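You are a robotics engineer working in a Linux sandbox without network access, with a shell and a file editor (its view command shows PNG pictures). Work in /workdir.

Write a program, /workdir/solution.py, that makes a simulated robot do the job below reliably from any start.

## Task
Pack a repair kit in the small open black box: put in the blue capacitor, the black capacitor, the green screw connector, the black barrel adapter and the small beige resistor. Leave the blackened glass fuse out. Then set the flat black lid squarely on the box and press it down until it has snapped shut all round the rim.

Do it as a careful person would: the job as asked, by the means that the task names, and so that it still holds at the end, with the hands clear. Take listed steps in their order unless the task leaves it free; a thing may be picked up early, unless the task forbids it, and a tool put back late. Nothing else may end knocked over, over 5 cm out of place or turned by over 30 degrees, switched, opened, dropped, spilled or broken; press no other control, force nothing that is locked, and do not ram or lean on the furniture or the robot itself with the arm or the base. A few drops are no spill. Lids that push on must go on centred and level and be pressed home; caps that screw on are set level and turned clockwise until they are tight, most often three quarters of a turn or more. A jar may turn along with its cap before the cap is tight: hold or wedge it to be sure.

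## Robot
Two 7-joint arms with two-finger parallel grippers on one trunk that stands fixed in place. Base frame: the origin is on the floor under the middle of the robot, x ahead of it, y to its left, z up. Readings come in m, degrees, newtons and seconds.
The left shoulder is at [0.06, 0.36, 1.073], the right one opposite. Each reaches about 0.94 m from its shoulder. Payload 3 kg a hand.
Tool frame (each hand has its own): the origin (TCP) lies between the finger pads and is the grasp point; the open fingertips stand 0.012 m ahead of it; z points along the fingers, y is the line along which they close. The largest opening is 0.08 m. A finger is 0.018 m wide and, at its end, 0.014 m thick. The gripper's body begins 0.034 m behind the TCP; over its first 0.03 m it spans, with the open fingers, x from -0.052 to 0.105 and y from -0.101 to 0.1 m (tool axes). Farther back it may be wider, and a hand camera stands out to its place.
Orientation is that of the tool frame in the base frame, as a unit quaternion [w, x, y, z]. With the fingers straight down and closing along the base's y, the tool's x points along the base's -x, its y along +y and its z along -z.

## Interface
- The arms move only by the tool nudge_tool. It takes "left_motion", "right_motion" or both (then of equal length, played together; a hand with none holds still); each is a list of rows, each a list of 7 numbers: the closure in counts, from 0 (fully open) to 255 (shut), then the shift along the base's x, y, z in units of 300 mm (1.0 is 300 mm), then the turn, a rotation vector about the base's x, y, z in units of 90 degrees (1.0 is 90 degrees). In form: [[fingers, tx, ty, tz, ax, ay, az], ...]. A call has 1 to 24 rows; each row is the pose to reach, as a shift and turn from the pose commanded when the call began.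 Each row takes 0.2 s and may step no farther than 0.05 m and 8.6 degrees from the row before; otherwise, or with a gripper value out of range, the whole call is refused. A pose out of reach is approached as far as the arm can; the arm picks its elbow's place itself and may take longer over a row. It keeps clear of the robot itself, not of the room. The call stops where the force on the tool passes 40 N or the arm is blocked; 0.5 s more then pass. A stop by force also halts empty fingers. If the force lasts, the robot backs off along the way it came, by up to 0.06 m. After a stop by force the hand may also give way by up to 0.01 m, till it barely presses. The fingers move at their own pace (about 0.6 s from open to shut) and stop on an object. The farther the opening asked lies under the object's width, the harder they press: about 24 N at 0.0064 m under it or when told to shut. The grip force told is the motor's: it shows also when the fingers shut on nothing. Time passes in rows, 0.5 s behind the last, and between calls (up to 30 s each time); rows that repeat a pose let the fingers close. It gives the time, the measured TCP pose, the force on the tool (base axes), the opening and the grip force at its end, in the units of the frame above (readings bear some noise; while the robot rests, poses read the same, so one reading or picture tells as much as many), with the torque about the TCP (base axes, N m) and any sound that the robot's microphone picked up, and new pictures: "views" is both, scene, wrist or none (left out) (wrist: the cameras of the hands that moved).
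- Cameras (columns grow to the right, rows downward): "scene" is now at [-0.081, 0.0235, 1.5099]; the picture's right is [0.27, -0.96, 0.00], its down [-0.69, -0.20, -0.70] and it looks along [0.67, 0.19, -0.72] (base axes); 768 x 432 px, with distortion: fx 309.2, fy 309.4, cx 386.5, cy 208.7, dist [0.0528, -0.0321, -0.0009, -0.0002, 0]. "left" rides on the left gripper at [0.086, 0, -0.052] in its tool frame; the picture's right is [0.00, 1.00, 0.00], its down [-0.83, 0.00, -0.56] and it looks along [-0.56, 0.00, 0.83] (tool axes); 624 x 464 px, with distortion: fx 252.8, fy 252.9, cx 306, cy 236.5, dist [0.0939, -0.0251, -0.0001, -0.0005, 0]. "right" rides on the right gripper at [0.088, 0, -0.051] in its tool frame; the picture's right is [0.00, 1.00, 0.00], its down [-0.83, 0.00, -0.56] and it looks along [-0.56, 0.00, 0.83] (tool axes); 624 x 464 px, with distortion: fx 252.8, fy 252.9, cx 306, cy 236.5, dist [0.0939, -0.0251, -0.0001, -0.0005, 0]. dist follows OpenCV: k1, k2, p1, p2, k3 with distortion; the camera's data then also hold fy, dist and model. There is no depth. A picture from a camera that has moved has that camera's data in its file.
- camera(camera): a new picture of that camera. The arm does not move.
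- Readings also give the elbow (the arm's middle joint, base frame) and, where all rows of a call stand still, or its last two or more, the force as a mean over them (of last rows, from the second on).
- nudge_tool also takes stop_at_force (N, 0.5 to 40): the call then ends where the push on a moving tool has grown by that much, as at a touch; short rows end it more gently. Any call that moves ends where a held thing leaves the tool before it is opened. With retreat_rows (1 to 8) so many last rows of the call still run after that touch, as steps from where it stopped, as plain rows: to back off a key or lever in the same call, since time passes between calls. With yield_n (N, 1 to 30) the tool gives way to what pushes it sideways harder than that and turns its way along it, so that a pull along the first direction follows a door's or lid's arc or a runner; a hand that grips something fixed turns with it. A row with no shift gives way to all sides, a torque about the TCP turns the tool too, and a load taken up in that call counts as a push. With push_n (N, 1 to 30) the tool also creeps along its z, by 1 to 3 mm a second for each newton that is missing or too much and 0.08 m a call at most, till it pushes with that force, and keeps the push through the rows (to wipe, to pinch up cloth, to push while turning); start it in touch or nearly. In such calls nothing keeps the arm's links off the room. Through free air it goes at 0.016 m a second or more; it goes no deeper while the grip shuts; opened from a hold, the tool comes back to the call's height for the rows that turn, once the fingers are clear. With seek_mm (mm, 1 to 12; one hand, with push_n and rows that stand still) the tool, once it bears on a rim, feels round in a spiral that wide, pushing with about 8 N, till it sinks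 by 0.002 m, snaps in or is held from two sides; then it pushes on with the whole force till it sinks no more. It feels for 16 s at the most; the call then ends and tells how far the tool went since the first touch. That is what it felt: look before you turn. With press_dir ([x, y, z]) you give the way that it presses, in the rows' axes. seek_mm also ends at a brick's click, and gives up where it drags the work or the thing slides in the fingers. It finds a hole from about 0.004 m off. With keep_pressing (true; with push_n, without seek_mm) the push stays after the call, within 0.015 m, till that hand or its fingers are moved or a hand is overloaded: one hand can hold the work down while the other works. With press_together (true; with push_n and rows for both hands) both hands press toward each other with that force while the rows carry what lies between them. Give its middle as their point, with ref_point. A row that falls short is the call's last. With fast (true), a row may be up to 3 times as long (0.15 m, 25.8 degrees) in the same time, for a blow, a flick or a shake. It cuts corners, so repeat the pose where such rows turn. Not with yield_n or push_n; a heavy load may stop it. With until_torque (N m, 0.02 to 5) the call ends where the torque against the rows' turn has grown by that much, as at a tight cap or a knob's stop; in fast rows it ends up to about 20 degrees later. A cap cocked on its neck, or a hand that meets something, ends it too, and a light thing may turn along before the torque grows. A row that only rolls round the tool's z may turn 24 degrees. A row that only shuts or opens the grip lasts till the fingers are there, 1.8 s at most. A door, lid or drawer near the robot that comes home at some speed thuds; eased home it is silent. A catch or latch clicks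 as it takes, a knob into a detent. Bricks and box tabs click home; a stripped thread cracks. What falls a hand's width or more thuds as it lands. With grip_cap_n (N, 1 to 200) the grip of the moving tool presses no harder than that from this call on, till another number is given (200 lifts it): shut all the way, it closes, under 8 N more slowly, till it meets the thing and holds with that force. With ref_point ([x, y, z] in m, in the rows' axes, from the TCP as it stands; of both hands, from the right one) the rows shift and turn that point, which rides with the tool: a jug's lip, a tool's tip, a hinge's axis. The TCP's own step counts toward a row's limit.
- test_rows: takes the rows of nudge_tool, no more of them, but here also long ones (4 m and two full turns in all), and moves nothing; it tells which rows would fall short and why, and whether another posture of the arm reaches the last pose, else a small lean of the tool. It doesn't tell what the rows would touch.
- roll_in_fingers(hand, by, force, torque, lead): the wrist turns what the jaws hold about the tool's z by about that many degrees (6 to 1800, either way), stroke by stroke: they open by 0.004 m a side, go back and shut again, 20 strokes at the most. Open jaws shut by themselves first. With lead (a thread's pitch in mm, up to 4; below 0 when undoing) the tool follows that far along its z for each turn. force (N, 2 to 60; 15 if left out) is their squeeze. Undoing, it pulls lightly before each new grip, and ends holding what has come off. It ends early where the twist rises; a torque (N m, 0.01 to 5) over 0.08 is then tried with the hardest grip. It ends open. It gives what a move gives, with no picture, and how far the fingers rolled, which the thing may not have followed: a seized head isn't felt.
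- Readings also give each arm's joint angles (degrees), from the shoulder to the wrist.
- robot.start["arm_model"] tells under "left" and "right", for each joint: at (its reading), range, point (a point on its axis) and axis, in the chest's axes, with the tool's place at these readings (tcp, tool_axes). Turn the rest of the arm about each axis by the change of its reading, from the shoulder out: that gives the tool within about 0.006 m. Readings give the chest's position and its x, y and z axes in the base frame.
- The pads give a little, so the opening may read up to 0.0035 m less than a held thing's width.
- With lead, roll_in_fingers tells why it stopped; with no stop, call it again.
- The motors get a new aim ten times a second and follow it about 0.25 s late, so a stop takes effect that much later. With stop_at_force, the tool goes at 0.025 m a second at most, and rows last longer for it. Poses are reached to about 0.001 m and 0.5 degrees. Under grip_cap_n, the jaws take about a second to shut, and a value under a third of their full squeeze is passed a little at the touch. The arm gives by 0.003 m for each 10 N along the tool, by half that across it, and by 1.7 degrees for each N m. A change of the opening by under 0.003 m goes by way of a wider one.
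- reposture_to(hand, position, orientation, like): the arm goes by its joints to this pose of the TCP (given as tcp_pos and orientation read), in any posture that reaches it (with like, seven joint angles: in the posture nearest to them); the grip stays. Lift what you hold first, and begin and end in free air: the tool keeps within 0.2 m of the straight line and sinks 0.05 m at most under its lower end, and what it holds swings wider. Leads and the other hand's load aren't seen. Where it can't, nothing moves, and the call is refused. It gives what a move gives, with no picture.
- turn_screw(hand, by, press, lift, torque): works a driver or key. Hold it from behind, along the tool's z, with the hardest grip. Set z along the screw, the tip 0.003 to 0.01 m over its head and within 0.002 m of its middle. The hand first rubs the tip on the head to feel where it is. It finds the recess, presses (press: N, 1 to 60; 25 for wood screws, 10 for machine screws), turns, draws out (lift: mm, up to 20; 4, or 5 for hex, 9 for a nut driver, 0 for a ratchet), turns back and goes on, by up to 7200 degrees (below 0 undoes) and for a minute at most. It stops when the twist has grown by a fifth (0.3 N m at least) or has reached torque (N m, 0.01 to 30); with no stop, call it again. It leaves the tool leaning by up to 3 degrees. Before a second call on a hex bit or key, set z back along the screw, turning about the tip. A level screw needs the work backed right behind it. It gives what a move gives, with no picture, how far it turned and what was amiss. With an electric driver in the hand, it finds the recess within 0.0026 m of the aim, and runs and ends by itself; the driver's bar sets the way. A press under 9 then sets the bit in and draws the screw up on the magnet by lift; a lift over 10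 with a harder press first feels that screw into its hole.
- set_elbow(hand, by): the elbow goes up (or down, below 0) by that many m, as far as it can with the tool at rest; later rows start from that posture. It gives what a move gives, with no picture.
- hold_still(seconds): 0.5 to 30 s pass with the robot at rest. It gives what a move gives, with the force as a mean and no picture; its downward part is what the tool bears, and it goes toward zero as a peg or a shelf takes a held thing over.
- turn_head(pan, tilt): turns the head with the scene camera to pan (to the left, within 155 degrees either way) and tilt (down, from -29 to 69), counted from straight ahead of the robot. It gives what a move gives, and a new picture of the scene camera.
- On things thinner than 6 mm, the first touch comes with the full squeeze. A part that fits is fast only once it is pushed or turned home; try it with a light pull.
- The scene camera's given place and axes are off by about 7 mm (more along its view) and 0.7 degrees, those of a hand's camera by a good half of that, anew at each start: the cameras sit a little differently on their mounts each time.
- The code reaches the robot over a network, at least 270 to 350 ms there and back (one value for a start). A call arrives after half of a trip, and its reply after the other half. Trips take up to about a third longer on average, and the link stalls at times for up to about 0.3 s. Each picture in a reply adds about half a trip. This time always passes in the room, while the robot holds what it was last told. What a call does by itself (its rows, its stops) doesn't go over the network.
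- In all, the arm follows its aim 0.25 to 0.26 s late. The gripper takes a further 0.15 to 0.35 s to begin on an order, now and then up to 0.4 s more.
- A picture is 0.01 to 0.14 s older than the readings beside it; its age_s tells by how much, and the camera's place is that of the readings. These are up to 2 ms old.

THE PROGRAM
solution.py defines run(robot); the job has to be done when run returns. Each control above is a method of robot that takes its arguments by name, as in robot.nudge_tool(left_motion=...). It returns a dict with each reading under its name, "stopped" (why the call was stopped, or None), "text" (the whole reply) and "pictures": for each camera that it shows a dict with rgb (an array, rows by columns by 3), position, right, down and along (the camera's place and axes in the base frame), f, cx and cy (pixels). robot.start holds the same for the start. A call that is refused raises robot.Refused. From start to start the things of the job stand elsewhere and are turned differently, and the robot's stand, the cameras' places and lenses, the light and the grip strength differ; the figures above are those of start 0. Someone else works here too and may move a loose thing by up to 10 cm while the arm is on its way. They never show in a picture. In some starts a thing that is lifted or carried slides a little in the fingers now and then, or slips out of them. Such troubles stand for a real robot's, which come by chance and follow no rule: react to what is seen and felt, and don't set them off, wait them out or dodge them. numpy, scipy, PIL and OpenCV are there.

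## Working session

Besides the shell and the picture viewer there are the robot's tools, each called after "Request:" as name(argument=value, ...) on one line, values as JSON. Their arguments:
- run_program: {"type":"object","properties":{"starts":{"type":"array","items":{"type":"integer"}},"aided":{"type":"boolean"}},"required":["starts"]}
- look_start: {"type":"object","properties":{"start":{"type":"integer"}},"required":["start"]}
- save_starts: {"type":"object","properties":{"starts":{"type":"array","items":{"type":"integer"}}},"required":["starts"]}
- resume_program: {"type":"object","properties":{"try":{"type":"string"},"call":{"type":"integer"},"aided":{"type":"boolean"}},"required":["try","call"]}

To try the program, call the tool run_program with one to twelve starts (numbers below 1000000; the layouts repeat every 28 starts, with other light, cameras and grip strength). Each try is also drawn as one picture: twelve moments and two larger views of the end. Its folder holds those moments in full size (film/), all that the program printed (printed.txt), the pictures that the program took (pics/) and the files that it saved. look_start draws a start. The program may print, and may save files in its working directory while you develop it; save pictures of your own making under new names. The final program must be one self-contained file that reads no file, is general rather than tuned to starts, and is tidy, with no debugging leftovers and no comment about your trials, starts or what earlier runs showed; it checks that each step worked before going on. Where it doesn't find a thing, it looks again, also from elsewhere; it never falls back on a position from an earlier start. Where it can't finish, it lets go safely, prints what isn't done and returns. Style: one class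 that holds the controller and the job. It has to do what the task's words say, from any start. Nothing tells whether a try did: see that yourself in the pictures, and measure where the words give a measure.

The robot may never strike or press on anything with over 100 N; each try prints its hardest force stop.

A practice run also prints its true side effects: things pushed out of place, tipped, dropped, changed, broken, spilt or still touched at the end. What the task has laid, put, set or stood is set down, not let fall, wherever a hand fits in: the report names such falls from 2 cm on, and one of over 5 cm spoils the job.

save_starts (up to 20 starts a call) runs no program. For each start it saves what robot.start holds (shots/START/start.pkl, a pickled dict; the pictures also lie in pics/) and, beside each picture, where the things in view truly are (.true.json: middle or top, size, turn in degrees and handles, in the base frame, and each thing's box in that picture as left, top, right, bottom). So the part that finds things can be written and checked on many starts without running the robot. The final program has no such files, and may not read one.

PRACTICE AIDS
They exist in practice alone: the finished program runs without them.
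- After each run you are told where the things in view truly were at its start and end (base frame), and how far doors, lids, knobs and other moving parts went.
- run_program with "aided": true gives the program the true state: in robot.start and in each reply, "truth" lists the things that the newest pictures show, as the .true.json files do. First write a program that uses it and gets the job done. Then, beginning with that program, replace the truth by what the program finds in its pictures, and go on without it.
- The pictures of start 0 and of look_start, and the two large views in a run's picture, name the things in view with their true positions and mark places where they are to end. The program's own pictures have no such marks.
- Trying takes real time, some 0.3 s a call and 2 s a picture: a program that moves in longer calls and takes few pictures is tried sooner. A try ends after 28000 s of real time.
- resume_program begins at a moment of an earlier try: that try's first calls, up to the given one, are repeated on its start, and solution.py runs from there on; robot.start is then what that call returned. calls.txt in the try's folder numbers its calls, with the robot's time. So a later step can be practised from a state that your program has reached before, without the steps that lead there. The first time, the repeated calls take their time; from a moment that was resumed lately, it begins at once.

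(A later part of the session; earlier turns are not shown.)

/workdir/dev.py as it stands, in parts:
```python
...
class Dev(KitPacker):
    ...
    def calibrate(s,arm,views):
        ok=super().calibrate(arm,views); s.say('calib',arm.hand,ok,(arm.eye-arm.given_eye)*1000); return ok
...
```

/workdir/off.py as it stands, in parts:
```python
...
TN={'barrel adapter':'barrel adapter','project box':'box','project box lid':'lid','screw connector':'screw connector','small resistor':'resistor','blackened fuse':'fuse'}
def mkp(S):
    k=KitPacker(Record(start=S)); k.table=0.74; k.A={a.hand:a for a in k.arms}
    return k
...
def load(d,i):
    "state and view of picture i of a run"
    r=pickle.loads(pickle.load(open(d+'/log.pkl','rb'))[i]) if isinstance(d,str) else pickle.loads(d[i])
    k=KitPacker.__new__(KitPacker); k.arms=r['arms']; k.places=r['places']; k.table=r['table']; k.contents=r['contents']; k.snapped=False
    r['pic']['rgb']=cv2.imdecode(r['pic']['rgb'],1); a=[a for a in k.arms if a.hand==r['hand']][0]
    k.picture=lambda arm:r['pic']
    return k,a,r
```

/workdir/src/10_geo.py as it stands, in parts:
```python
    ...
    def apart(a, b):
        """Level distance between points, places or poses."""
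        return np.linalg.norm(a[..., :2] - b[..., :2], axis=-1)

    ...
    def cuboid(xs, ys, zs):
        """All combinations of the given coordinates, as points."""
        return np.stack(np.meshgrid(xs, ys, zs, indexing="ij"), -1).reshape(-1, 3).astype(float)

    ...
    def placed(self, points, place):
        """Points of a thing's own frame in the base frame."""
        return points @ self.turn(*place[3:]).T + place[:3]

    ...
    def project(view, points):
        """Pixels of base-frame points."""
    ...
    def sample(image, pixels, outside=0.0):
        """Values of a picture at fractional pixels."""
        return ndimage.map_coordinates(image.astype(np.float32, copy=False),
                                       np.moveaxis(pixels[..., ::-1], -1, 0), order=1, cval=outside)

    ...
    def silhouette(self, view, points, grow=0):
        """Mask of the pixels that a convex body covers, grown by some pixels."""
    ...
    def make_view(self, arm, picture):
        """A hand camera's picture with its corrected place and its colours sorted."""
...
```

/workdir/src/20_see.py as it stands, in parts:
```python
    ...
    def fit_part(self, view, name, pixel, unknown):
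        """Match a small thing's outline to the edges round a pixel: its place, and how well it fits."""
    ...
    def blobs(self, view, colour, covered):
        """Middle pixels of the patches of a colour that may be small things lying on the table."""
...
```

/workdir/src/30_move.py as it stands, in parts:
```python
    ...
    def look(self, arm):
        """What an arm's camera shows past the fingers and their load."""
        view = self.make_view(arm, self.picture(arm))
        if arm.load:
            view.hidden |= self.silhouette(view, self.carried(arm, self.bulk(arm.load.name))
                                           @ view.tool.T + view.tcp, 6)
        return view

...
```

```bash
cd /workdir && cat src/40_job.py
```

```text
    # ------------------------------------------------------------------ grasping

    def part_grasps(self, name):
        """Ways to grip a small part: across it or by its ends, and aslant if need be."""
        shape, place = self.SHAPES[name], self.places[name]
        length, width, height = shape.size
        ways = [(skew, skew, width, shape.span, abs(skew) / 8 + 3 * name.endswith("capacitor"))
                for skew in (0, 12, -12, 24, -24, 36, -36)]
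        if shape.span == length:
            ways.append((90, 0, length, width, 1))
        for (angle, skew, gap, side, cost), flip, pitch, back in product(
                ways, (0, 180), (0, 12, 24, 35, 45), (0, 0.3)):
            yaw, lean, slant = place[3] + angle + flip, np.radians(pitch), np.radians(abs(skew))
            ahead = 0.006 * np.sin(lean) + back * min(side, length)
            lift = max(0.0015, height / 2 - 0.004) + self.TIP * np.cos(lean) + 0.009 * np.sin(lean)
            spot = self.placed(np.array([ahead, 0, lift]), np.r_[place[:3], yaw])
            yield Record(pose=np.r_[spot, yaw, pitch, 0], width=gap, skew=skew, feel=0.0,
                         opening=gap * np.cos(slant) + min(side, length) * np.sin(slant) + 0.011,
                         cost=cost + pitch / 15 + 10 * back)

    def slab_grasps(self, name):
        """Ways to grip the box by a wall, or the lid by its knob."""
        place, (length, width, height) = self.places[name], self.SHAPES[name].size
        for quarter, pitch in product(range(4), (0, 12, 24, 35, 42)):
            tool = self.turn(*place[3:]) @ self.turn(90 * quarter, pitch) @ self.FINGERS_DOWN
            if name == "lid":
                lean, gap = np.radians(pitch), self.KNOB.size[1 - quarter % 2]
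                lift = height + 0.0008 + self.TIP * np.cos(lean) + 0.009 * np.sin(lean)
                yield Record(pose=self.pose_of(self.placed(np.array([self.KNOB.x, 0, lift]), place), tool),
                             opening=gap + 0.012, width=gap, skew=0, feel=0.012,
                             cost=pitch + (0, 6, 3, 6)[quarter])
                continue
            along, across = (width, length) if quarter % 2 else (length, width)
            for side, end in product((-1, 1), (0, 1)):
                spot = np.array([end * (along / 2 - 0.023), side * (across - self.WALL) / 2, height - 0.001])
                yield Record(pose=self.pose_of(self.placed(spot, place + [0, 0, 0, 90 * quarter]), tool),
                             opening=0.018, width=self.WALL, skew=0, feel=0.0,
                             cost=pitch / 15 + end + quarter % 2)

    def choose_grasp(self, name):
        """The easiest grasp that an arm reaches and that keeps clear of the other things."""
        palm = self.cuboid(np.linspace(-0.052, 0.105, 14), np.linspace(-0.1, 0.1, 17), [-0.034])
        grasps = list(self.part_grasps(name) if name in self.PARTS else self.slab_grasps(name))
        poses, options = np.array([grasp.pose for grasp in grasps]), []
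        for arm in self.arms:
            stretch, twist = self.strain(arm, poses)
            options += [Record(**vars(grasp), arm=arm, strain=250 * max(far + 0.015, 0) + 0.3 * arm.parked
                               + 0.002 * abs(self.wound(arm, grasp.pose)[3] - arm.pose[3]))
                        for grasp, far, turned in zip(grasps, stretch, twist) if far < -0.001 and turned < 0]
        if not options:
            raise RuntimeError(f"the {name} is out of reach")

        def cost(grasp):
            hand = np.vstack([*self.fingers(grasp.opening), palm])
            swept = np.vstack([hand - back * self.UP for back in (0, 0.012, 0.024)])
            room = self.clearance(swept @ self.tool_axes(grasp.pose).T + grasp.pose[:3], self.places, name)
            misses = sum(self.apart(grasp.pose, pose) < 0.005 and abs(self.wrap(grasp.pose[3] - pose[3], 180)) < 8
                         for pose in self.missed)
            return grasp.cost + grasp.strain + 1500 * max(0.004 - room, 0) + 2 * misses

        return min(options, key=cost)

    def take(self, name):
        """Grip a thing that has just been seen, and give the arm that holds it."""
        grasp, place = self.choose_grasp(name), self.places[name]
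        arm = grasp.arm
        self.travel(arm, self.over(arm, grasp.pose), grasp.opening)
        if not self.fallen and self.apart(self.glance(arm, name), place) > 0.006:
            raise RuntimeError(f"the {name} has been moved")
        self.settle(arm, self.over(arm, grasp.pose), 0.002)
        self.missed.append(grasp.pose)
        if self.lower(arm, grasp.pose, grasp.feel):
            if arm.pose[2] > grasp.pose[2] + 0.005:
                raise RuntimeError(f"something is in the way of the {name}")
            self.move(arm, arm.pose + 0.001 * self.RISE)
        self.set_opening(arm, 0)
        if not max(grasp.width - 0.0028, 0.0008) < arm.width < grasp.width + 0.002:
            raise RuntimeError(f"the fingers have not got hold of the {name}")
        self.missed.pop()
        tool = self.tool_axes(arm.pose)
        arm.load = Record(name=name, width=arm.width, grasp=grasp, origin=(place[:3] - arm.pose[:3]) @ tool,
                          axes=tool.T @ self.turn(grasp.skew) @ self.turn(*place[3:]))
        arm.load.origin[1] = ((place[:3] - grasp.pose[:3]) @ self.tool_axes(grasp.pose))[1]
        arm.load.home = self.fallen.home if self.fallen else self.load_place(arm)
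        self.fallen = None
        return arm

    def load_place(self, arm):
        """Where the held thing is now."""
        tool = self.tool_axes(arm.pose)
        x, y, _ = tool @ arm.load.axes[:, 0]
        return np.r_[arm.pose[:3] + tool @ arm.load.origin, np.degrees(np.arctan2(y, x))]

    def pose_for(self, arm, place):
        """The pose at which the held thing lies level at a place, whichever way round is easier."""
        def effort(pose):
            stretch, twist = self.strain(arm, pose)
            return (twist > 0) + 10 * max(stretch + 0.01, 0) + 1e-4 * abs(self.wound(arm, pose)[3] - arm.pose[3])

        tools = (self.turn(place[3] + flip) @ arm.load.axes.T for flip in (0, 180))
        return min((self.pose_of(place[:3] - tool @ arm.load.origin, tool) for tool in tools), key=effort)

    def release(self, arm, opening):
        """Let go of the load and draw the hand up."""
        arm.load = None
        self.set_opening(arm, opening)
        self.rise(arm, self.safe_height(arm, arm.pose))

    def set_down(self, arm, pose):
        """Lower the load on to the table at a pose and let go."""
        self.lower(arm, pose, 0.003)
        self.places[arm.load.name] = self.load_place(arm) * [1, 1, 0, 1] + [0, 0, self.table, 0]
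        self.release(arm, arm.load.grasp.opening)

    def beyond_range(self, name, spots):
        """How much too far away spots are for the box, which both hands need, or for the lid."""
        ranges = [self.apart(spots, arm.shoulder) - self.RANGE for arm in self.arms]
        return np.max(ranges, axis=0) if name == "box" else np.min(ranges, axis=0) - 0.03

    def bring_near(self, name):
        """See the box or the lid from close above, after drawing it in if it is too far to work on."""
        view = self.find(name)
        if name == "lid":
            self.orient_lid(view)
        place = self.places[name]
        if self.beyond_range(name, place) < 0:
            return
        shifts = self.cuboid(np.arange(-0.33, 0.03, 0.008), np.arange(-0.3, 0.3, 0.008), [0])
        front = min(other[0] for other in self.places.values()) - 0.03
        shifts = shifts[(self.beyond_range(name, place[:3] + shifts) < -0.01) & (place[0] + shifts[:, 0] > front)]
        if not len(shifts):
            raise RuntimeError(f"there is no room to bring the {name} within reach")
        bulk = self.placed(self.bulk(name), place)
        room = self.clearance(bulk + shifts[:, None], self.places, name)
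        shift = shifts[np.argmax(np.minimum(room, 0.035) - 0.12 * np.linalg.norm(shifts, axis=1))]
        swept = np.vstack([bulk + share * shift for share in np.linspace(0, 1, 20)])
        lift = 0.005 if self.clearance(swept, self.places, name) > 0.004 else 0.025
        arm = self.take(name)
        goal = arm.pose + np.r_[shift, 0, 0, 0]
        self.rise(arm, goal[2] + lift)
        self.move(arm, goal + lift * self.RISE, 0.012)
        self.set_down(arm, goal)
        self.find(name, arm)
        if self.beyond_range(name, self.places[name]) > 0:
            raise RuntimeError(f"the {name} is still too far away")

    def put_back(self, arm):
        """Set the load down where it came from; the box, open or shut, stays where it is."""
        if arm.load.name == "box" or self.snapped:
            pose = np.r_[arm.pose[:2], min(arm.load.grasp.pose[2], arm.pose[2] - 0.001), arm.pose[3:]]
        else:
            pose = self.pose_for(arm, arm.load.home)
            self.travel(arm, pose)
        self.set_down(arm, pose)

    def recover(self):
        """After a failed step: put back what is held, and free the hand."""
        self.box_ready = False
        arm = min(self.arms, key=lambda arm: arm.parked)
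        if arm.load:
            self.put_back(arm)
        else:
            self.release(arm, arm.width + 0.006 * (arm.closure == 255))
        self.troubled = False

    # ------------------------------------------------------------------ packing

    def in_box(self, place):
        """A place in the box's frame, on its floor."""
        box = self.places["box"]
        return np.r_[((place[:3] - box[:3]) @ self.turn(box[3]))[:2], self.FLOOR, place[3] - box[3]]

    def note_fall(self, arm):
        """Note where a thing that has slipped out must have come down."""
        name, place = arm.load.name, self.load_place(arm)
        if name == "lid" and self.apart(place, self.places["box"]) < 0.15:
            self.fallen = arm.load
        place[2], arm.load = self.table, None
        if name in self.PARTS and self.clearance(place[None, :3], {"box": self.places["box"]}) < 0:
            self.contents[name] = self.in_box(place)
            self.places.pop(name, None)
        else:
            self.places[name] = place

    def choose_slot(self, arm, opening, failed):
        """The best place of the hand, in the box's frame, for setting the held part down."""
        name, box = arm.load.name, self.places["box"]
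        length, width, height = self.SHAPES["box"].size
        cavity = np.array([length, width]) / 2 - self.WALL
        spots = self.cuboid(np.arange(-0.036, 0.0361, 0.0015), np.arange(-0.024, 0.0241, 0.002), [0])
        options = []
        for yaw in range(0, 360, 90):
            tool = self.tool_axes(np.array([0, 0, 0, yaw, 0, 0]))
            body, bulk = (self.carried(arm, points) @ tool.T for points in (self.body(name), self.bulk(name)))
            fingers = np.vstack(self.fingers(opening)) @ tool.T
            slots = spots + (self.FLOOR - min(body[:, 2].min(), fingers[:, 2].min())) * self.UP
            fingers = fingers[fingers[:, 2] + slots[0, 2] < height + 0.001]
            to_walls = (cavity - np.abs(np.vstack([bulk, fingers]) + slots[:, None])[..., :2]).min((1, 2))
            to_parts = self.clearance(np.vstack([body, fingers]) + slots[:, None], self.contents)
            poses = np.c_[self.placed(slots, box), np.tile([box[3] + yaw, 0, 0], (len(slots), 1))]
            stretch, twist = self.strain(arm, poses)
            x, y, _ = tool @ arm.load.axes[:, 0]
            askew = abs(self.wrap(np.degrees(np.arctan2(y, x)) - self.PARTS[name][2], 180)) / 90
            costs = (6000 * np.maximum(0.0025 * (1 + len(failed)) - to_walls, 0)
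                     + 1500 * np.maximum(0.002 - to_parts, 0) + 2 * askew
                     + 300 * self.apart(slots + body.mean(0), np.array(self.PARTS[name]))
                     + 0.002 * abs(self.wound(arm, poses[0])[3] - arm.pose[3])
                     + 1000 * ((stretch > -0.003) | (twist > 0)))
            for slot in failed:
                costs += 3000 * np.maximum(0.005 * len(failed) - self.apart(slots, slot), 0)
            options.append((costs.min(), np.r_[slots[costs.argmin()], yaw]))
        return min(options, key=lambda option: option[0])[1]

    def slot_pose(self, slot):
        """The pose of the hand at a place in the box's frame."""
        box = self.places["box"]
        return np.r_[self.placed(slot[:3], box), box[3] + slot[3], 0, 0]

    def pack(self, name):
        """Pick a part up and set it down in the box, as deep as the fingers get in."""
        if not self.box_ready:
            self.look_over_box()
        if name in self.contents:
            return
        self.find(name)
        arm = self.take(name)
        opening, failed = arm.load.grasp.width + 0.004, []
        highest = min(self.SHAPES["box"].size[2] - self.FLOOR - self.SHAPES[name].size[2], 0.017)
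        for _ in range(4):
            slot = self.choose_slot(arm, opening, failed)
            box = self.places["box"]
            self.travel(arm, self.slot_pose(slot))
            seen = self.glance(arm, "box")
            if self.apart(seen, box) > 0.006:
                if self.beyond_range("box", seen) > 0:
                    raise RuntimeError("the box has been moved out of reach")
                continue
            if failed:
                self.places["box"] = seen
            pose = self.slot_pose(slot)
            self.settle(arm, self.over(arm, pose), 0.001)
            self.lower(arm, pose, 0.001)
            if arm.pose[2] - pose[2] < highest:
                self.contents[name] = self.in_box(self.load_place(arm))
                del self.places[name]
                self.release(arm, opening)
                return
            failed.append(slot)
        raise RuntimeError(f"the {name} finds no free spot in the box")

    def look_over_box(self):
        """Have the box within reach, and count as unpacked any part that lies on the table."""
        self.bring_near("box")
        for name in self.contents.keys() & self.places.keys():
            if self.inspect(name):
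                del self.contents[name]
            else:
                del self.places[name]
        self.box_ready = True

    # ------------------------------------------------------------------ closing

    def measure_lid(self, arm):
        """See how the lid sits in the fingers, against the bare table where it lay."""
        self.travel(arm, self.pose_for(arm, arm.load.home))
        view = self.make_view(arm, self.picture(arm))
        corners = self.carried(arm, self.body("lid")) @ view.tool.T + view.tcp
        knob = view.tcp + view.tool @ [0, 0, self.TIP]
        turn, shift, hits = self.align(view, [corners], knob, [0.003, 0.003, 0.0002, 0.004, 0.004, 0.04],
                                       (24, 12, 6, 3, 2))
        if hits.mean() < 0.6:
            raise RuntimeError("the lid does not sit squarely in the fingers")
        origin = (view.tcp + view.tool @ arm.load.origin - knob) @ turn.T + knob + shift
        arm.load.origin = (origin - view.tcp) @ view.tool
        arm.load.axes = view.tool.T @ turn @ view.tool @ arm.load.axes

    def retrieve_lid(self):
        """Take a lid that has fallen on the box or by it, and lay it where it was."""
        middle = (self.places["box"] + self.places["lid"][:4]) / 2
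        arm = self.viewer(middle)
        self.go_look(arm, *middle[:2], 0.22)
        view = self.look(arm)
        self.places["lid"] = self.fit_fallen_lid(view)
        self.orient_lid(view)
        self.put_back(self.take("lid"))

    def press_lid_on(self, arm, offset):
        """Lay the held lid level on the rim, at a small offset from where it seems centred, and press."""
        self.measure_lid(arm)
        box, rim = self.places["box"], np.r_[offset, self.SHAPES["box"].size[2], 0]
        seat = self.pose_for(arm, box + rim)
        self.travel(arm, seat + np.r_[0.06 * self.turn(seat[3])[:, 0], 0, 0, 0])
        self.places["box"] = self.glance(arm, "box")
        if self.apart(self.places["box"], box) > 0.006:
            raise RuntimeError("the box has been moved")
        seat = self.pose_for(arm, self.places["box"] + rim)
        self.travel(arm, seat)
        self.move(arm, seat + 0.006 * self.RISE)
        self.settle(arm, seat + 0.006 * self.RISE, 0.0006)
        if not self.move(arm, seat - 0.004 * self.RISE, 0.0006, touch=3) or arm.pose[2] > seat[2] + 0.006:
            raise RuntimeError("the lid does not come down on the rim")
        self.move(arm, arm.pose - 0.014 * self.RISE, 0.0006, touch=24)

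    def put_lid_on(self):
        """Set the lid on the box and press it home by its knob."""
        if self.fallen and not self.snapped:
            self.retrieve_lid()
        if self.snapped:
            return
        if not self.box_ready:
            self.look_over_box()
        self.bring_near("lid")
        arm = self.take("lid")
        for offset in ((0, 0), (0.0015, 0), (-0.0015, 0), (0, 0.0015), (0, -0.0015)):
            self.press_lid_on(arm, offset)
            if self.snapped:
                self.places["lid"] = self.load_place(arm)
                self.release(arm, arm.load.grasp.opening)
                return
        raise RuntimeError("the lid does not snap")

    def press_rim(self):
        """Press on the lid's corners away from the knob, and feel that they are down."""
        arm = min(self.arms, key=lambda arm: arm.parked)
        lid = np.r_[self.places["box"][:3], self.places["lid"][3]]
        top = self.SHAPES["box"].size[2] + self.SHAPES["lid"].size[2]
        yaw = lid[3] + 90 * round((arm.pose[3] - lid[3]) / 90)
        for side in (-1, 1):
            pose = np.r_[self.placed(np.array([0.032, 0.016 * side, top + self.TIP]), lid), yaw, 0, 0]
            self.travel(arm, pose, 0.001)
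            self.move(arm, pose + 0.003 * self.RISE)
            touched = self.move(arm, pose - 0.01 * self.RISE, 0.001, touch=16)
            if not touched or arm.pose[2] > pose[2] + 0.002:
                raise RuntimeError("the lid is not down all round")

    # ------------------------------------------------------------------ the job

    def persist(self, step, *arguments):
        """Try a step until it works; tell whether it did."""
        for _ in range(self.ATTEMPTS):
            try:
                if self.troubled:
                    self.recover()
                step(*arguments)
                return True
            except RuntimeError as trouble:
                print(f"Setback: {trouble}.")
                self.troubled = True
        return False

    def fill_box(self):
        """Pack all the parts; tell whether they are in."""
        for _ in range(2):
            for name in self.PARTS:
                if name not in self.contents:
                    self.persist(self.pack, name)
            if self.persist(self.look_over_box) and len(self.contents) == len(self.PARTS):
                return True
        return False

    def work(self):
        """Do the job and leave the hands clear."""
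        views = [self.make_view(arm, self.robot.start["pictures"][arm.hand]) for arm in self.arms]
        self.table = self.estimate_table(views)
        try:
            closed = (self.persist(self.explore) and self.fill_box()
                      and self.persist(self.put_lid_on) and self.persist(self.press_rim))
        except TimeoutError as trouble:
            print(f"Giving up: {trouble}.")
            closed, self.troubled = False, True
        self.deadline = np.inf
        for arm in self.arms:
            self.persist(self.park, arm)
        for name in self.PARTS.keys() - self.contents.keys():
            print(f"Not done: the {name} is not in the box.")
        print("The kit is packed and the lid is shut." if closed else "Not done: the lid is not shut.")


def run(robot):
    """Do the job."""
    KitPacker(robot).work()
```

```bash
cd /workdir && cat off.py dev.py tr.sh mk.sh crop.py ed.py; ls runs; ls runs/023_start7 | head -30; ./tr.sh 023_start7 200 | head -120
```

```text
import glob,pickle,time,sys
exec(''.join(open(f).read() for f in sorted(glob.glob('/workdir/src/*.py'))))
TN={'barrel adapter':'barrel adapter','project box':'box','project box lid':'lid','screw connector':'screw connector','small resistor':'resistor','blackened fuse':'fuse'}
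def mkp(S):
    k=KitPacker(Record(start=S)); k.table=0.74; k.A={a.hand:a for a in k.arms}
    return k
def errs(found,truth):
    o={}
    for n,p in found.items():
        c=[t for t in truth if TN.get(t['name'])==n or (t['name']=='capacitor' and 'capacitor' in n)]
        if not c: o[n]=None; continue
        t=min(c,key=lambda t:np.linalg.norm(t['centre'][:2]-p[:2])); y=t['yaw']+(90 if t['tilt']==90 else 0)
        o[n]=np.r_[(p[:2]-t['centre'][:2])*1000,(p[3]-y+90)%180-90]
    return o
def load(d,i):
    "state and view of picture i of a run"
    r=pickle.loads(pickle.load(open(d+'/log.pkl','rb'))[i]) if isinstance(d,str) else pickle.loads(d[i])
    k=KitPacker.__new__(KitPacker); k.arms=r['arms']; k.places=r['places']; k.table=r['table']; k.contents=r['contents']; k.snapped=False
    r['pic']['rgb']=cv2.imdecode(r['pic']['rgb'],1); a=[a for a in k.arms if a.hand==r['hand']][0]
    k.picture=lambda arm:r['pic']
    return k,a,r


import pickle, time, traceback
TN={'barrel adapter':'barrel adapter','project box':'box','project box lid':'lid','screw connector':'screw connector','small resistor':'resistor','blackened fuse':'fuse'}
class Dev(KitPacker):
    LOG=[]; OUT=[]; t0=time.process_time()
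    def say(s,*a): s.OUT.append('%.0f '%s.clock+' '.join(str(np.round(x,4).tolist()) if isinstance(x,(np.ndarray,float,np.floating)) else str(x) for x in a))
    def call(s,control,**k):
        r=super().call(control,**k)
        if control=='camera':
            a=[a for a in s.arms if a.hand==k['camera']][0]; s.truth=r.get('truth')
            p=dict(r['pictures'][a.hand]); p['rgb']=cv2.imencode('.png',p['rgb'])[1]
            s.LOG.append(pickle.dumps(dict(hand=a.hand,pic=p,truth=s.truth,arms=s.arms,places=s.places,table=s.table,contents=s.contents,clock=s.clock)))
        else:
            h=[l for l in r['text'].split('\n') if 'heard' in l]; hand=k.get('hand') or [x for x in k if 'motion' in x][0][:-7]
            a=[a for a in s.arms if a.hand==hand][0]
            h+=[l[50:190] for l in r['text'].split('\n') if 'out of reach' in l]
            s.J=np.int32(r[hand+'_joint angles']).tolist()
            if control!='nudge_tool': h.append(control)
            if h or r['stopped']: s.say('  call',h,str(r['stopped'])[:40],k.get('stop_at_force'),a.pose,r[hand+'_ft_force'],a.width)
        return r
    def scan(s,view):
        f=super().scan(view); o=[]
        for n,p in f.items():
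            c=[t for t in (getattr(s,'truth',None) or []) if TN.get(t['name'])==n or (t['name']=='capacitor' and 'capacitor' in n)]
            if c:
                t=min(c,key=lambda t:np.linalg.norm(t['centre'][:2]-p[:2])); y=t['yaw']+(90 if t['tilt']>60 else 0)
                o.append(n[:5]+':e%.1f,%.1f,%.1f'%(*((p[:2]-t['centre'][:2])*1000),(p[3]-y+90)%180-90))
            else: o.append(n[:5]+':%.0f,%.0f,%.0f'%(p[0]*1000,p[1]*1000,p[3]))
        s.say('  scan',len(s.LOG)-1,*o,getattr(s,'J','')); return f
    def calibrate(s,arm,views):
        ok=super().calibrate(arm,views); s.say('calib',arm.hand,ok,(arm.eye-arm.given_eye)*1000); return ok
    def feel_table(s,*a):
        t=s.table; super().feel_table(*a); s.say('table',t,s.table)
    def choose_grasp(s,name):
        g=super().choose_grasp(name); s.say('grasp',name,g.arm.hand,g.pose,'skew',g.skew,'open',g.opening,'w',g.width); return g
    def take(s,name):
        a=super().take(name); s.say('took',name,a.width,(a.pose-s.wound(a,a.load.grasp.pose))[:3]*1000); return a
    def choose_slot(s,*a):
        r=super().choose_slot(*a); s.say('slot',r*[1000,1000,1000,1]); return r
    def release(s,arm,opening):
        s.say('release',arm.hand,arm.load and arm.load.name,arm.pose); super().release(arm,opening)
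    def measure_lid(s,arm):
        o,ax=arm.load.origin,arm.load.axes; super().measure_lid(arm); s.say('lid in hand',(arm.load.origin-o)*1000,Rotation.from_matrix(arm.load.axes@ax.T).as_rotvec(degrees=True))
    def pose_for(s,arm,place):
        p=super().pose_for(arm,place); s.say('pose_for',place,p); return p
    def fit_fallen_lid(s,view):
        p=super().fit_fallen_lid(view); s.say('fallen',p,[(t['centre'],t['yaw'],t['tilt']) for t in (getattr(s,'truth',None) or []) if 'lid' in t['name']]); return p
    def recover(s):
        s.say('RECOVER'); super().recover()
def run(robot):
    d=Dev(robot)
    try: d.work()
    except Exception: d.say(traceback.format_exc()); print('CRASH',traceback.format_exc()[-150:])
    print('clock %.0f cpu %.0f pics %d'%(d.clock,time.process_time()-d.t0,len(d.LOG)))
    pickle.dump(d.LOG,open('log.pkl','wb')); open('trace.txt','w').write('\n'.join(d.OUT)+'\n')
#!/bin/bash
# tr.sh run_prefix : compact trace
for d in /workdir/runs/$1*; do echo "== $d"; grep -v "pose_for\|calib" $d/trace.txt | grep -v "^[0-9]*   scan" | sed 's/stopped in row [0-9]* ([a-z]* hand): //; s/  call \[\]//' | cut -c1-${2:-150}; done
#!/bin/bash
cd /workdir; cat src/*.py > solution.py
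[ "$1" = dev ] && cat dev.py >> solution.py
python3 -m py_compile solution.py && wc -l solution.py
from off import *
# crop.py run thing half_mm idx... : rectified crops round a thing
d,name,half=sys.argv[1],sys.argv[2],float(sys.argv[3])/1000; L=pickle.load(open(d+'/log.pkl','rb')); ims=[]
for i in sys.argv[4:]:
    k,a,r=load(L,int(i)); v=k.make_view(a,r['pic']); k.scan(v); p=k.places[name]
    s=np.linspace(-half,half,300); g=k.placed(k.cuboid(-s,-s,[0.008]),p*[1,1,1,0] if name!='box' else p)
    px=k.project(v,g).reshape(300,300,2).astype(np.float32)
    im=cv2.remap(r['pic']['rgb'][...,::-1],px[...,0],px[...,1],cv2.INTER_CUBIC); im=(255*(im/255.)**0.6).astype(np.uint8)
    cv2.putText(im,i,(2,14),0,0.5,(0,255,255)); ims.append(im)
while len(ims)%5: ims.append(0*im)
cv2.imwrite('tmp/a.png',np.vstack([np.hstack(ims[i:i+5]) for i in range(0,len(ims),5)]))
H,G,S,M,J=['/workdir/src/'+x for x in ('00_head.py','10_geo.py','20_see.py','30_move.py','40_job.py')]
def sub(f,a,b):
    s=open(f).read(); assert s.count(a)==1,(f,a,s.count(a)); open(f,'w').write(s.replace(a,b))
def cut(f,a,b,new):
    s=open(f).read(); assert s.count(a)==1,(f,a,s.count(a)); i=s.index(a); j=s.index(b,i); open(f,'w').write(s[:i]+new+s[j:])
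003_start0
004_start19
005_start47
006_start22
007_start4
008_start1
008_start11
008_start13
008_start16
008_start24
008_start26
008_start3
008_start5
008_start7
008_start8
009_start26
010_start14
010_start16
010_start17
010_start20
010_start4
010_start8
011_start14
011_start16
011_start17
011_start20
011_start4
011_start8
012_start14
012_start17
012_start20
012_start4
012_start8
013_start32
013_start36
013_start4
013_start42
013_start45
013_start60
013_start64
013_start8
014_start32
014_start4
014_start42
014_start45
014_start60
014_start64
014_start8
015_start1
015_start4
016_start1
017_start24
018_start24
019_start24
020_start24
021_start24
023_start0
023_start13
023_start16
023_start19
023_start22
023_start7
calls.txt
film
film.png
log.pkl
pics
printed.txt
solution.py
trace.txt
== /workdir/runs/023_start7
21  the forc 3 [0.7091, -0.2115, 0.7523, 162.8648, -0.1133, 0.0171] [-0.3, -0.6, 1.2] 0.0197
24  the force 2.5 [0.7092, -0.2117, 0.7522, 162.8648, -0.1133, 0.0171] [0.4, -0.9, 1.0] 0.0197
24 table 0.7408 0.7399
42 grasp box left [0.7746, 0.0234, 0.7719, -114.6636, 0.0, 0.0] skew 0 open 0.018 w 0.0025
51 took box 0.0028 [-0.5543, -0.483, -0.8]
59  the force  3 [0.6372, 0.0988, 0.7709, -114.5915, 0.0965, 0.0619] [0.4, 0.6, 0.3] 0.0028
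59 release left box [0.6372, 0.0988, 0.7709, -114.5915, 0.0965, 0.0619]
67 grasp blue capacitor left [0.7, 0.1864, 0.7556, 180.0, 0.0, 0.0] skew 0 open 0.036 w 0.025
78 took blue capacitor 0.0244 [-0.1109, 0.1712, -0.15]
78 slot [-3.0, 18.0, 19.6489, 90.0]
88 release left blue capacitor [0.6504, 0.0899, 0.7589, -204.5976, 0.1364, 0.0876]
225 RECOVER
225 release right None [0.8504, -0.22, 0.9546, 138.6696, 33.8586, 0.1579]
361   call ['reposture_to'] None None [0.4997, -0.38, 0.9797, -0.115, 0.229, -0.2294] [0.9, 0.0, 0.2] 0.0802
385 RECOVER
385 release right None [0.8504, -0.2169, 0.9524, 138.4709, 34.0832, 0.0125]
549 RECOVER
549 release right None [0.8501, -0.2215, 0.954, 138.8551, 34.0498, 0.3967]
714 RECOVER
714 release right None [0.8535, -0.2182, 0.9522, 138.8171, 34.0114, 0.2728]
876 RECOVER
876 release right None [0.852, -0.2177, 0.9523, 138.6934, 33.9998, 0.2349]
885 grasp screw connector right [0.7049, -0.0289, 0.7534, 180.0, 0.0, 0.0] skew 0 open 0.021 w 0.01
895 took screw connector 0.0092 [1.6226, 1.5302, 1.1]
895 slot [-4.5, -2.0, 18.6329, 90.0]
908  the force 3 [0.6667, 0.0828, 0.7585, 155.6264, 0.0484, 0.2241] [0.7, 0.2, 1.2] 0.0092
908 release right screw connector [0.6667, 0.0828, 0.7585, 155.6264, 0.0484, 0.2241]
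913 grasp barrel adapter right [0.6591, -0.0319, 0.7542, 90.0, 0.0, 0.0] skew 0 open 0.0237 w 0.0127
923 took barrel adapter 0.0123 [1.0167, -0.6646, -1.05]
923 slot [21.0, 0.0, 17.3029, 0.0]
933  the forc 4 [0.6753, 0.108, 0.7641, 65.2501, -0.0965, -0.0618] [-0.2, 1.1, 0.6] 0.0123
933 release right barrel adapter [0.6753, 0.108, 0.7641, 65.2501, -0.0965, -0.0618]
948 grasp resistor left [0.9178, 0.2584, 0.7564, 168.0, 35.0, 0.0] skew 0 open 0.02 w 0.009
958 took resistor 0.008 [0.8922, 0.958, -0.392]
958 slot [-31.5, 0.0, 25.1008, 0.0]
976 release left resistor [0.6523, 0.0585, 0.7647, 65.601, 0.2204, -0.1305]
1052 RECOVER
1052 release right None [0.8483, -0.2174, 0.9532, 138.2382, 33.957, -0.0161]
1134 RECOVER
1134 release right None [0.8524, -0.2184, 0.9521, 138.5371, 33.917, 0.2297]
1201 RECOVER
1201 release right None [0.7663, -0.0059, 0.9206, 150.0814, 34.0671, 0.0447]
```

```bash
cd /workdir && cat p2.py; python3 - <<'E'
import pickle,glob
for d in sorted(glob.glob('runs/*')):
    try:
        L=pickle.load(open(d+'/log.pkl','rb'))
        r=L[0]
        r=pickle.loads(r) if isinstance(r,bytes) else r
        print(d,len(L),type(L[0]).__name__,bool(r.get('truth')) if isinstance(r,dict) else None)
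    except Exception as e: pass
E
nproc; free -g
```

```text
from off import *
import collections
E=collections.defaultdict(list); T=[]
for d in sorted(glob.glob('runs/008_*')):
    S=pickle.load(open('shots/'+d.split('start')[1]+'/start.pkl','rb')); k=mkp(S); L=pickle.load(open(d+'/log.pkl','rb'))
    for h,a in k.A.items():
        R=[r for r in L if r['hand']==h and r['tag'] in('high','survey')]; a.width=R[0]['width']
        ok=k.calibrate(a,[k.make_view(a,r['pic']) for r in R]); assert ok
    for r in L:
        if r['tag']=='high' or (len(sys.argv)>1 and r['tag']!=sys.argv[1]): continue
        a=k.A[r['hand']]; a.width=r['width']
        t=time.process_time(); v=k.make_view(a,r['pic']); f=k.scan(v); e=errs(f,r['truth']); T.append(time.process_time()-t)
        for n,x in e.items():
            if x is not None: E[n,r['tag']=='survey'].append(x)
            if (x is None or np.hypot(*x[:2])>10 or abs(x[2])>15): print('   odd',d[-7:],r['tag'],n,x if x is None else x.round(),np.round(f[n],3))
        want={'lid':'lid','adapter':'barrel adapter','screw connector':'screw connector','small resistor':'resistor','project box':'box'}.get(r['tag'])
        if want and want not in f: print('   MISSED',d[-7:],r['tag'])
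        if r['tag']=='lid': k.places['lid'][3]+=180; k.orient_lid(v); assert abs(k.wrap(k.places['lid'][3]))<5
for n in sorted(E):
    x=np.array(E[n]); print(n,len(x),np.round(np.median(x,0),1),np.round(np.percentile(np.abs(x),90,axis=0),1))
print(np.mean(T))
runs/003_start0 16 tuple None
runs/004_start19 4 tuple None
runs/005_start47 2 tuple None
runs/006_start22 24 tuple None
runs/007_start4 3 tuple None
runs/008_start1 14 dict True
runs/008_start11 14 dict True
runs/008_start13 14 dict True
runs/008_start16 14 dict True
runs/008_start24 14 dict True
runs/008_start26 14 dict True
runs/008_start3 14 dict True
runs/008_start5 14 dict True
runs/008_start7 14 dict True
runs/008_start8 14 dict True
runs/015_start1 79 bytes True
runs/015_start4 30 bytes True
runs/016_start1 35 bytes True
runs/017_start24 26 bytes True
runs/018_start24 28 bytes True
runs/023_start0 28 bytes True
runs/023_start13 28 bytes True
runs/023_start16 29 bytes True
runs/023_start19 26 bytes True
runs/023_start22 28 bytes True
runs/023_start7 247 bytes True
2
               total        used        free      shared  buff/cache   available
Mem:               3           0           3           0           0           3
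Swap:              0           0           0
```

```bash
cd /workdir && cat > ds.py <<'E'
from off import *
def views(pats=('008_*','015_*','016_*','017_*','018_*','023_*')):
    for pat in pats:
      for d in sorted(glob.glob('runs/'+pat)):
        L=pickle.load(open(d+'/log.pkl','rb'))
        if '008' in d:
            S=pickle.load(open('shots/'+d.split('start')[1]+'/start.pkl','rb')); k=mkp(S)
            for h,a in k.A.items():
                R=[r for r in L if r['hand']==h and r['tag'] in('high','survey')]; a.width=R[0]['width']
                k.calibrate(a,[k.make_view(a,r['pic']) for r in R])
            for i,r in enumerate(L):
                if r['tag']=='high': continue
                a=k.A[r['hand']]; a.width=r['width']
                yield d,i,k,a,k.make_view(a,r['pic']),r
        else:
            for i in range(len(L)):
                if len(L)>100 and i>60 and i%7: continue
                k,a,r=load(L,i)
                if i<4: 
                    k2,_,_=load(L,min(6,len(L)-1))
                    for x,y in zip(k.arms,k2.arms): x.eye,x.axes=y.eye,y.axes
                    k.table=k2.table
                try: yield d,i,k,a,k.look(a),r
                except RuntimeError: pass
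E
cat > d1.py <<'E'
from ds import *
out=[]
for d,i,k,a,v,r in views():
    cov=np.zeros_like(v.hidden)
    T=r['truth'] or []
    for t in T:
        if t['name'] in('project box','project box lid'):
            n=TN[t['name']]; p=np.r_[t['centre'][:2],0.74,t['yaw']]
            cov|=k.silhouette(v,k.placed(k.body(n),p),2)
    for px in k.blobs(v,'black',cov):
        fits=[k.fit_part(v,n,px,v.hidden|cov) for n in('black capacitor','barrel adapter','fuse')]
        p=fits[0][0]
        t=min(T,key=lambda t:np.linalg.norm(t['centre'][:2]-p[:2])) if T else None
        lab=t['name'] if t is not None and np.linalg.norm(t['centre'][:2]-p[:2])<0.02 else 'none'
        pl=fits[1][0] if lab=='barrel adapter' else p
        s=np.linspace(-0.032,0.032,65); g=k.placed(k.cuboid(s,s[16:49],[0.007]),pl)
        q=k.project(v,g).reshape(65,33,2).astype(np.float32)
        rgb=r['pic']['rgb']
        im=cv2.remap(rgb,q[...,0],q[...,1],cv2.INTER_LINEAR)
        # features at the adapter fit
        pa=fits[1][0]
        def samp(img,xs,ys,z): return k.sample(img,k.project(v,k.placed(k.cuboid(xs,ys,[z]),pa)))
        ys=np.linspace(-0.0015,0.0015,3)
        tips=[samp(v.wood,sg*np.linspace(0.016,0.021,5),ys,0.0064).mean() for sg in(-1,1)]
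        side=samp(v.wood,np.r_[-0.02,-0.018,0.018,0.02],[-0.009,0.009],0.0064).mean()
        body=samp(v.contrast['black'],np.linspace(-0.008,0.008,7),np.linspace(-0.004,0.004,7),0.011)
        out.append(dict(d=d,i=i,lab=lab,sc=[f[1] for f in fits],im=im,tips=tips,side=side,body=-body,dist=np.linalg.norm(v.eye-p[:3]),off=k.apart(v.eye,p),p=p))
pickle.dump(out,open('tmp/blk.pkl','wb'))
import collections
print(collections.Counter(o['lab'] for o in out))
E
time python3 d1.py
```

```text
Counter({'capacitor': 266, 'barrel adapter': 173, 'blackened fuse': 134, 'none': 65, 'small resistor': 22})
real	1m37.319s
user	1m36.513s
sys	0m1.352s
```

```bash
cd /workdir && python3 - <<'E'
import pickle,numpy as np,cv2
O=pickle.load(open('tmp/blk.pkl','rb'))
rows=[]
rng=np.random.default_rng(0)
for lab,n in (('capacitor',2),('barrel adapter',2),('blackened fuse',1),('none',1)):
    L=[o for o in O if o['lab']==lab]; rng.shuffle(L)
    for r in range(n):
        ims=[(255*(o['im'][...,::-1]/255.)**0.6).astype(np.uint8) for o in L[r*22:r*22+22]]
        rows.append(np.hstack(ims))
cv2.imwrite('tmp/a.png',cv2.resize(np.vstack(rows),None,fx=2,fy=2,interpolation=cv2.INTER_CUBIC))
for lab in ('capacitor','barrel adapter','blackened fuse','none','small resistor'):
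    L=[o for o in O if o['lab']==lab and max(o['sc'])>0.45]
    f=np.array([[o['sc'][0],o['sc'][1],o['sc'][2],o['sc'][0]-o['sc'][1],min(o['tips']),max(o['tips']),np.median(o['body']),np.percentile(o['body'],85)] for o in L])
    if len(L): print(lab,len(L)); print(np.round(np.percentile(f,[0,5,25,50,75,95,100],axis=0),2))
E
```

```text
capacitor 239
[[ 0.39  0.4   0.2  -0.13  0.    0.6   0.25  0.29]
 [ 0.49  0.44  0.24 -0.11  0.23  0.79  0.31  0.33]
 [ 0.57  0.5   0.42 -0.02  0.76  1.    0.34  0.4 ]
 [ 0.64  0.59  0.52  0.06  1.    1.    0.36  0.47]
 [ 0.7   0.68  0.57  0.12  1.    1.    0.38  0.54]
 [ 0.76  0.71  0.62  0.17  1.    1.    0.48  0.64]
 [ 0.78  0.72  0.67  0.27  1.    1.    0.65  0.78]]
barrel adapter 173
[[ 0.39  0.54  0.28 -0.2   0.31  0.38  0.13  0.16]
 [ 0.47  0.59  0.31 -0.16  0.33  0.66  0.17  0.2 ]
 [ 0.58  0.65  0.38 -0.1   0.67  0.92  0.18  0.23]
 [ 0.63  0.68  0.41 -0.06  0.87  1.    0.2   0.25]
 [ 0.67  0.72  0.48 -0.03  1.    1.    0.22  0.27]
 [ 0.71  0.75  0.55  0.02  1.    1.    0.27  0.44]
 [ 0.73  0.79  0.59  0.05  1.    1.    0.32  0.48]]
blackened fuse 134
[[ 0.33  0.42  0.59 -0.13  0.3   0.93  0.4   0.6 ]
 [ 0.39  0.47  0.66 -0.11  0.79  1.    0.42  0.65]
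 [ 0.47  0.54  0.72 -0.09  1.    1.    0.48  0.7 ]
 [ 0.49  0.57  0.75 -0.08  1.    1.    0.52  0.73]
 [ 0.52  0.59  0.77 -0.06  1.    1.    0.55  0.77]
 [ 0.56  0.62  0.84 -0.03  1.    1.    0.69  0.9 ]
 [ 0.6   0.66  0.87 -0.01  1.    1.    0.85  1.03]]
none 28
[[ 0.23  0.33  0.43 -0.13  0.    0.    0.14  0.24]
 [ 0.31  0.34  0.46 -0.09  0.    0.    0.17  0.24]
 [ 0.36  0.4   0.48 -0.02  0.    0.    0.21  0.27]
 [ 0.47  0.48  0.5  -0.01  0.    0.05  0.26  0.38]
 [ 0.48  0.49  0.53 -0.01  0.    0.87  0.31  0.66]
 [ 0.49  0.51  0.59 -0.    0.25  1.    0.45  1.03]
 [ 0.5   0.51  0.61  0.    0.89  1.    0.87  1.07]]
small resistor 22
[[ 0.36  0.37  0.51 -0.1   0.    0.    0.36  0.6 ]
 [ 0.36  0.4   0.55 -0.1   0.    0.95  0.45  0.6 ]
 [ 0.4   0.44  0.63 -0.08  0.86  1.    0.49  0.68]
 [ 0.45  0.51  0.7  -0.07  1.    1.    0.59  0.75]
 [ 0.49  0.56  0.74 -0.04  1.    1.    0.94  1.09]
 [ 0.51  0.59  0.78 -0.01  1.    1.    1.04  1.17]
 [ 0.53  0.61  0.82  0.01  1.    1.    1.08  1.19]]
```

View /workdir/tmp/a.png

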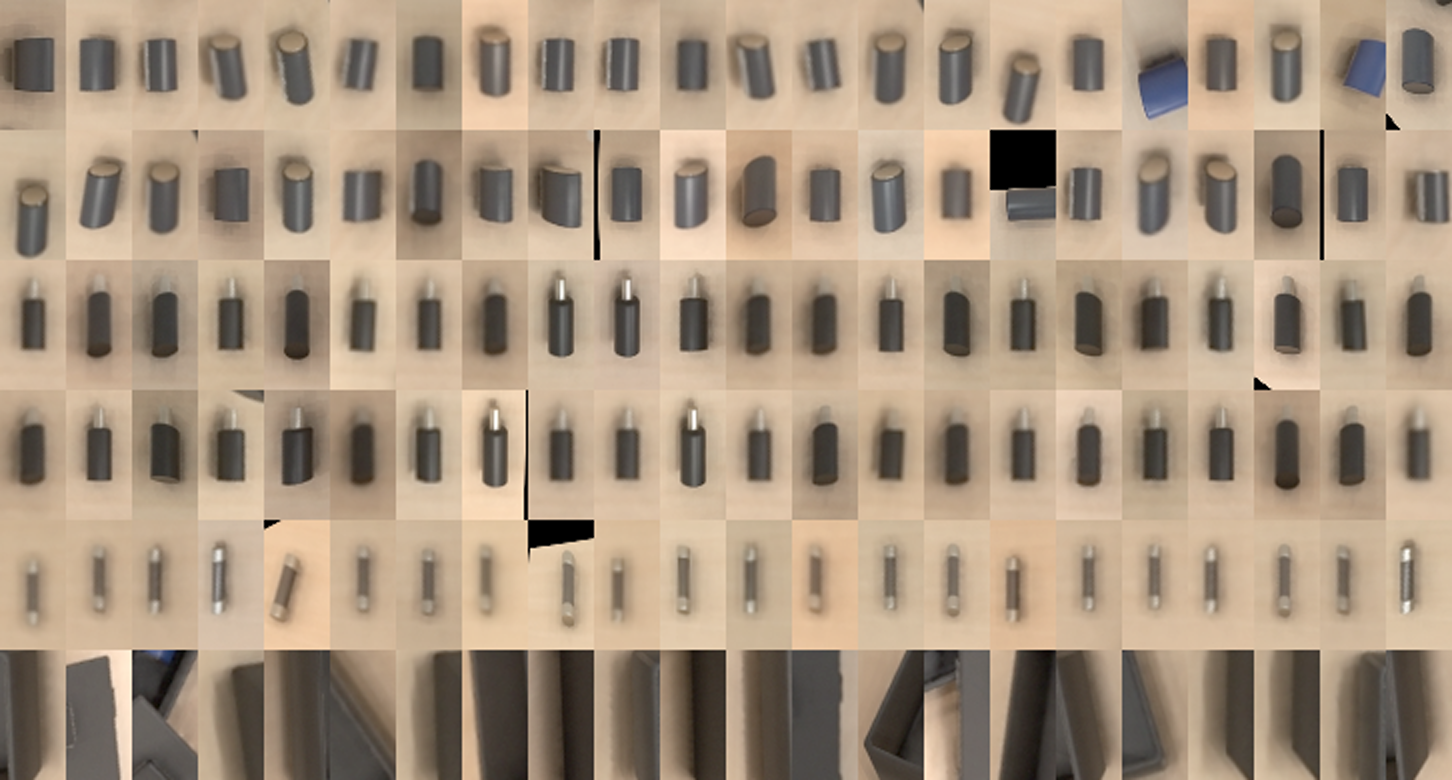

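```bash
cd /workdir && python3 - <<'E'
import pickle,numpy as np,cv2
O=pickle.load(open('tmp/blk.pkl','rb'))
for lab in ('capacitor','barrel adapter','blackened fuse'):
    L=[o for o in O if o['lab']==lab and max(o['sc'])>0.5]
    F=[]
    for o in L:
        im=o['im'].astype(float); b=im[24:41,12:21].reshape(-1,3)
        w=np.median(np.vstack([im[:,:3].reshape(-1,3),im[:,-3:].reshape(-1,3),im[:3].reshape(-1,3),im[-3:].reshape(-1,3)]),0)
        if b[:,2].mean()>1.4*b[:,0].mean(): continue
        m=np.percentile(b,35,axis=0)/w
        F.append([*m,np.percentile(o['body'],35),m[2]-m[0],m[2]/m[0],o['off'],o['dist']])
    F=np.array(F); print(lab,len(F)); print(np.round(np.percentile(F,[0,1,5,25,50,75,95,99,100],axis=0),2))
import collections
for d in sorted({o['d'] for o in O}):
    s=''
    for lab in ('capacitor','barrel adapter'):
        x=[np.percentile(o['body'],35) for o in O if o['d']==d and o['lab']==lab and max(o['sc'])>0.5]
        if x: s+=' %s %d %.2f %.2f %.2f'%(lab[:3],len(x),min(x),np.median(x),max(x))
    print(d,s)
E
```

```text
capacitor 231
[[ 0.17  0.19  0.24  0.   -0.07  0.86  0.    0.1 ]
 [ 0.2   0.23  0.27  0.25 -0.05  0.88  0.    0.11]
 [ 0.22  0.26  0.31  0.29 -0.01  0.98  0.    0.12]
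 [ 0.25  0.29  0.36  0.31  0.1   1.39  0.04  0.17]
 [ 0.26  0.3   0.38  0.32  0.11  1.45  0.09  0.28]
 [ 0.27  0.31  0.4   0.34  0.13  1.51  0.19  0.35]
 [ 0.43  0.43  0.46  0.43  0.16  1.59  0.26  0.42]
 [ 0.51  0.49  0.49  0.53  0.18  1.65  0.32  0.46]
 [ 0.96  0.96  0.96  0.54  0.19  1.76  0.35  0.49]]
barrel adapter 173
[[0.12 0.12 0.12 0.12  nan  nan 0.   0.13]
 [0.13 0.13 0.14 0.15  nan  nan 0.   0.13]
 [0.14 0.14 0.15 0.16  nan  nan 0.   0.14]
 [0.15 0.16 0.17 0.17  nan  nan 0.08 0.17]
 [0.15 0.17 0.19 0.19  nan  nan 0.09 0.24]
 [0.16 0.18 0.2  0.21  nan  nan 0.14 0.34]
 [0.18 0.2  0.22 0.24  nan  nan 0.23 0.4 ]
 [0.2  0.22 0.24 0.26  nan  nan 0.31 0.45]
 [ nan  nan  nan 0.28  nan  nan 0.31 0.46]]
blackened fuse 134
[[ 0.35  0.36  0.39  0.36 -0.02  0.97  0.07  0.16]
 [ 0.36  0.37  0.39  0.37 -0.01  0.97  0.08  0.19]
 [ 0.37  0.38  0.4   0.39 -0.01  0.98  0.09  0.24]
 [ 0.39  0.4   0.42  0.41  0.    1.01  0.14  0.28]
 [ 0.45  0.45  0.45  0.43  0.01  1.02  0.18  0.36]
 [ 0.57  0.56  0.56  0.46  0.03  1.06  0.22  0.39]
 [ 0.62  0.62  0.63  0.54  0.04  1.12  0.3   0.43]
 [ 0.65  0.65  0.66  0.63  0.06  1.16  0.33  0.46]
 [ 0.66  0.67  0.68  0.72  0.08  1.18  0.35  0.49]]
runs/008_start1  cap 5 0.29 0.33 0.49 bar 5 0.16 0.18 0.25
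runs/008_start11  cap 8 0.28 0.31 0.49 bar 4 0.12 0.18 0.21
runs/008_start13  cap 5 0.31 0.34 0.39 bar 5 0.17 0.20 0.23
runs/008_start16  cap 3 0.30 0.33 0.34 bar 4 0.16 0.20 0.23
runs/008_start24  cap 5 0.31 0.34 0.54 bar 5 0.17 0.21 0.21
runs/008_start26  cap 6 0.29 0.34 0.41 bar 4 0.17 0.19 0.23
runs/008_start3  cap 5 0.25 0.30 0.48 bar 4 0.14 0.19 0.21
runs/008_start5  cap 4 0.30 0.33 0.43 bar 4 0.16 0.22 0.23
runs/008_start7  cap 5 0.30 0.31 0.54 bar 4 0.17 0.21 0.23
runs/008_start8  cap 4 0.30 0.33 0.40 bar 5 0.16 0.20 0.24
runs/015_start1  cap 19 0.30 0.34 0.53 bar 12 0.15 0.18 0.21
runs/015_start4  cap 8 0.30 0.33 0.43 bar 12 0.16 0.20 0.27
runs/016_start1  cap 13 0.27 0.33 0.36 bar 8 0.15 0.18 0.23
runs/017_start24  cap 11 0.31 0.34 0.50 bar 9 0.17 0.20 0.26
runs/018_start24 
runs/023_start0  cap 9 0.31 0.33 0.42 bar 9 0.16 0.19 0.25
runs/023_start13  cap 13 -0.00 0.35 0.44 bar 4 0.16 0.21 0.22
runs/023_start16  cap 12 0.23 0.33 0.53 bar 7 0.17 0.20 0.28
runs/023_start19  cap 9 0.31 0.34 0.43 bar 6 0.18 0.20 0.24
runs/023_start22  cap 6 0.30 0.33 0.34 bar 8 0.17 0.20 0.22
runs/023_start7  cap 81 0.28 0.31 0.39 bar 54 0.16 0.18 0.26<stdin>:10: RuntimeWarning: divide by zero encountered in divide
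<stdin>:11: RuntimeWarning: invalid value encountered in scalar subtract
<stdin>:11: RuntimeWarning: invalid value encountered in scalar divide
numpy/lib/_function_base_impl.py:4671: RuntimeWarning: invalid value encountered in subtract
  diff_b_a = subtract(b, a)
```

```bash
cd /workdir && python3 - <<'E'
import pickle,numpy as np,cv2
O=pickle.load(open('tmp/blk.pkl','rb'))
L=[o for o in O if o['lab']=='capacitor' and o['dist']<0.3]
def stripe(o):
    im=o['im'].astype(float)[22:43,6:27]; w=np.median(o['im'][:4].reshape(-1,3),0); m=im/w
    return ((m[...,2]-m[...,0]>0.12)&(m[...,2]>0.65)&(m[...,1]>0.5)).sum()
L.sort(key=lambda o:-stripe(o))
ims=[]
seen={}
for o in L:
    seen[o['d']]=seen.get(o['d'],0)+1
    if seen[o['d']]>3: continue
    ims.append(o['im'][8:57,:,::-1]); print(o['d'],o['i'],stripe(o),round(o['off'],2),end=' | ')
    if len(ims)==16: break
cv2.imwrite('tmp/a.png',cv2.resize(np.vstack([np.hstack(ims[:8]),np.hstack(ims[8:])]),None,fx=5,fy=5,interpolation=cv2.INTER_CUBIC))
E
python3 - <<'E'
import pickle
L=pickle.load(open('/workdir/runs/023_start7/log.pkl','rb'))
for i in (3,8,10,11,12,13,20):
    r=pickle.loads(L[i]); print(i,[(t['centre'].round(3).tolist(),t['yaw'],t['tilt']) for t in r['truth'] if t['name']=='capacitor'])
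print(r['truth'][0])
E
```

```text
runs/023_start7 37 100 0.0 | runs/023_start13 4 98 0.06 | runs/016_start1 9 96 0.1 | runs/023_start7 44 96 0.0 | runs/023_start7 84 96 0.0 | runs/023_start13 4 89 0.06 | runs/008_start13 13 76 0.06 | runs/023_start13 5 74 0.09 | runs/023_start19 15 65 0.1 | runs/015_start4 7 39 0.0 | runs/015_start1 4 38 0.1 | runs/016_start1 4 38 0.11 | runs/023_start19 5 38 0.13 | runs/015_start1 4 37 0.1 | runs/016_start1 7 35 0.09 | runs/023_start19 5 35 0.13 | <stdin>:5: RuntimeWarning: divide by zero encountered in divide
<stdin>:5: RuntimeWarning: invalid value encountered in divide
<stdin>:6: RuntimeWarning: invalid value encountered in subtract
Traceback (most recent call last):
  File "<stdin>", line 4, in <module>
AttributeError: 'list' object has no attribute 'round'. Did you mean: 'count'?
```

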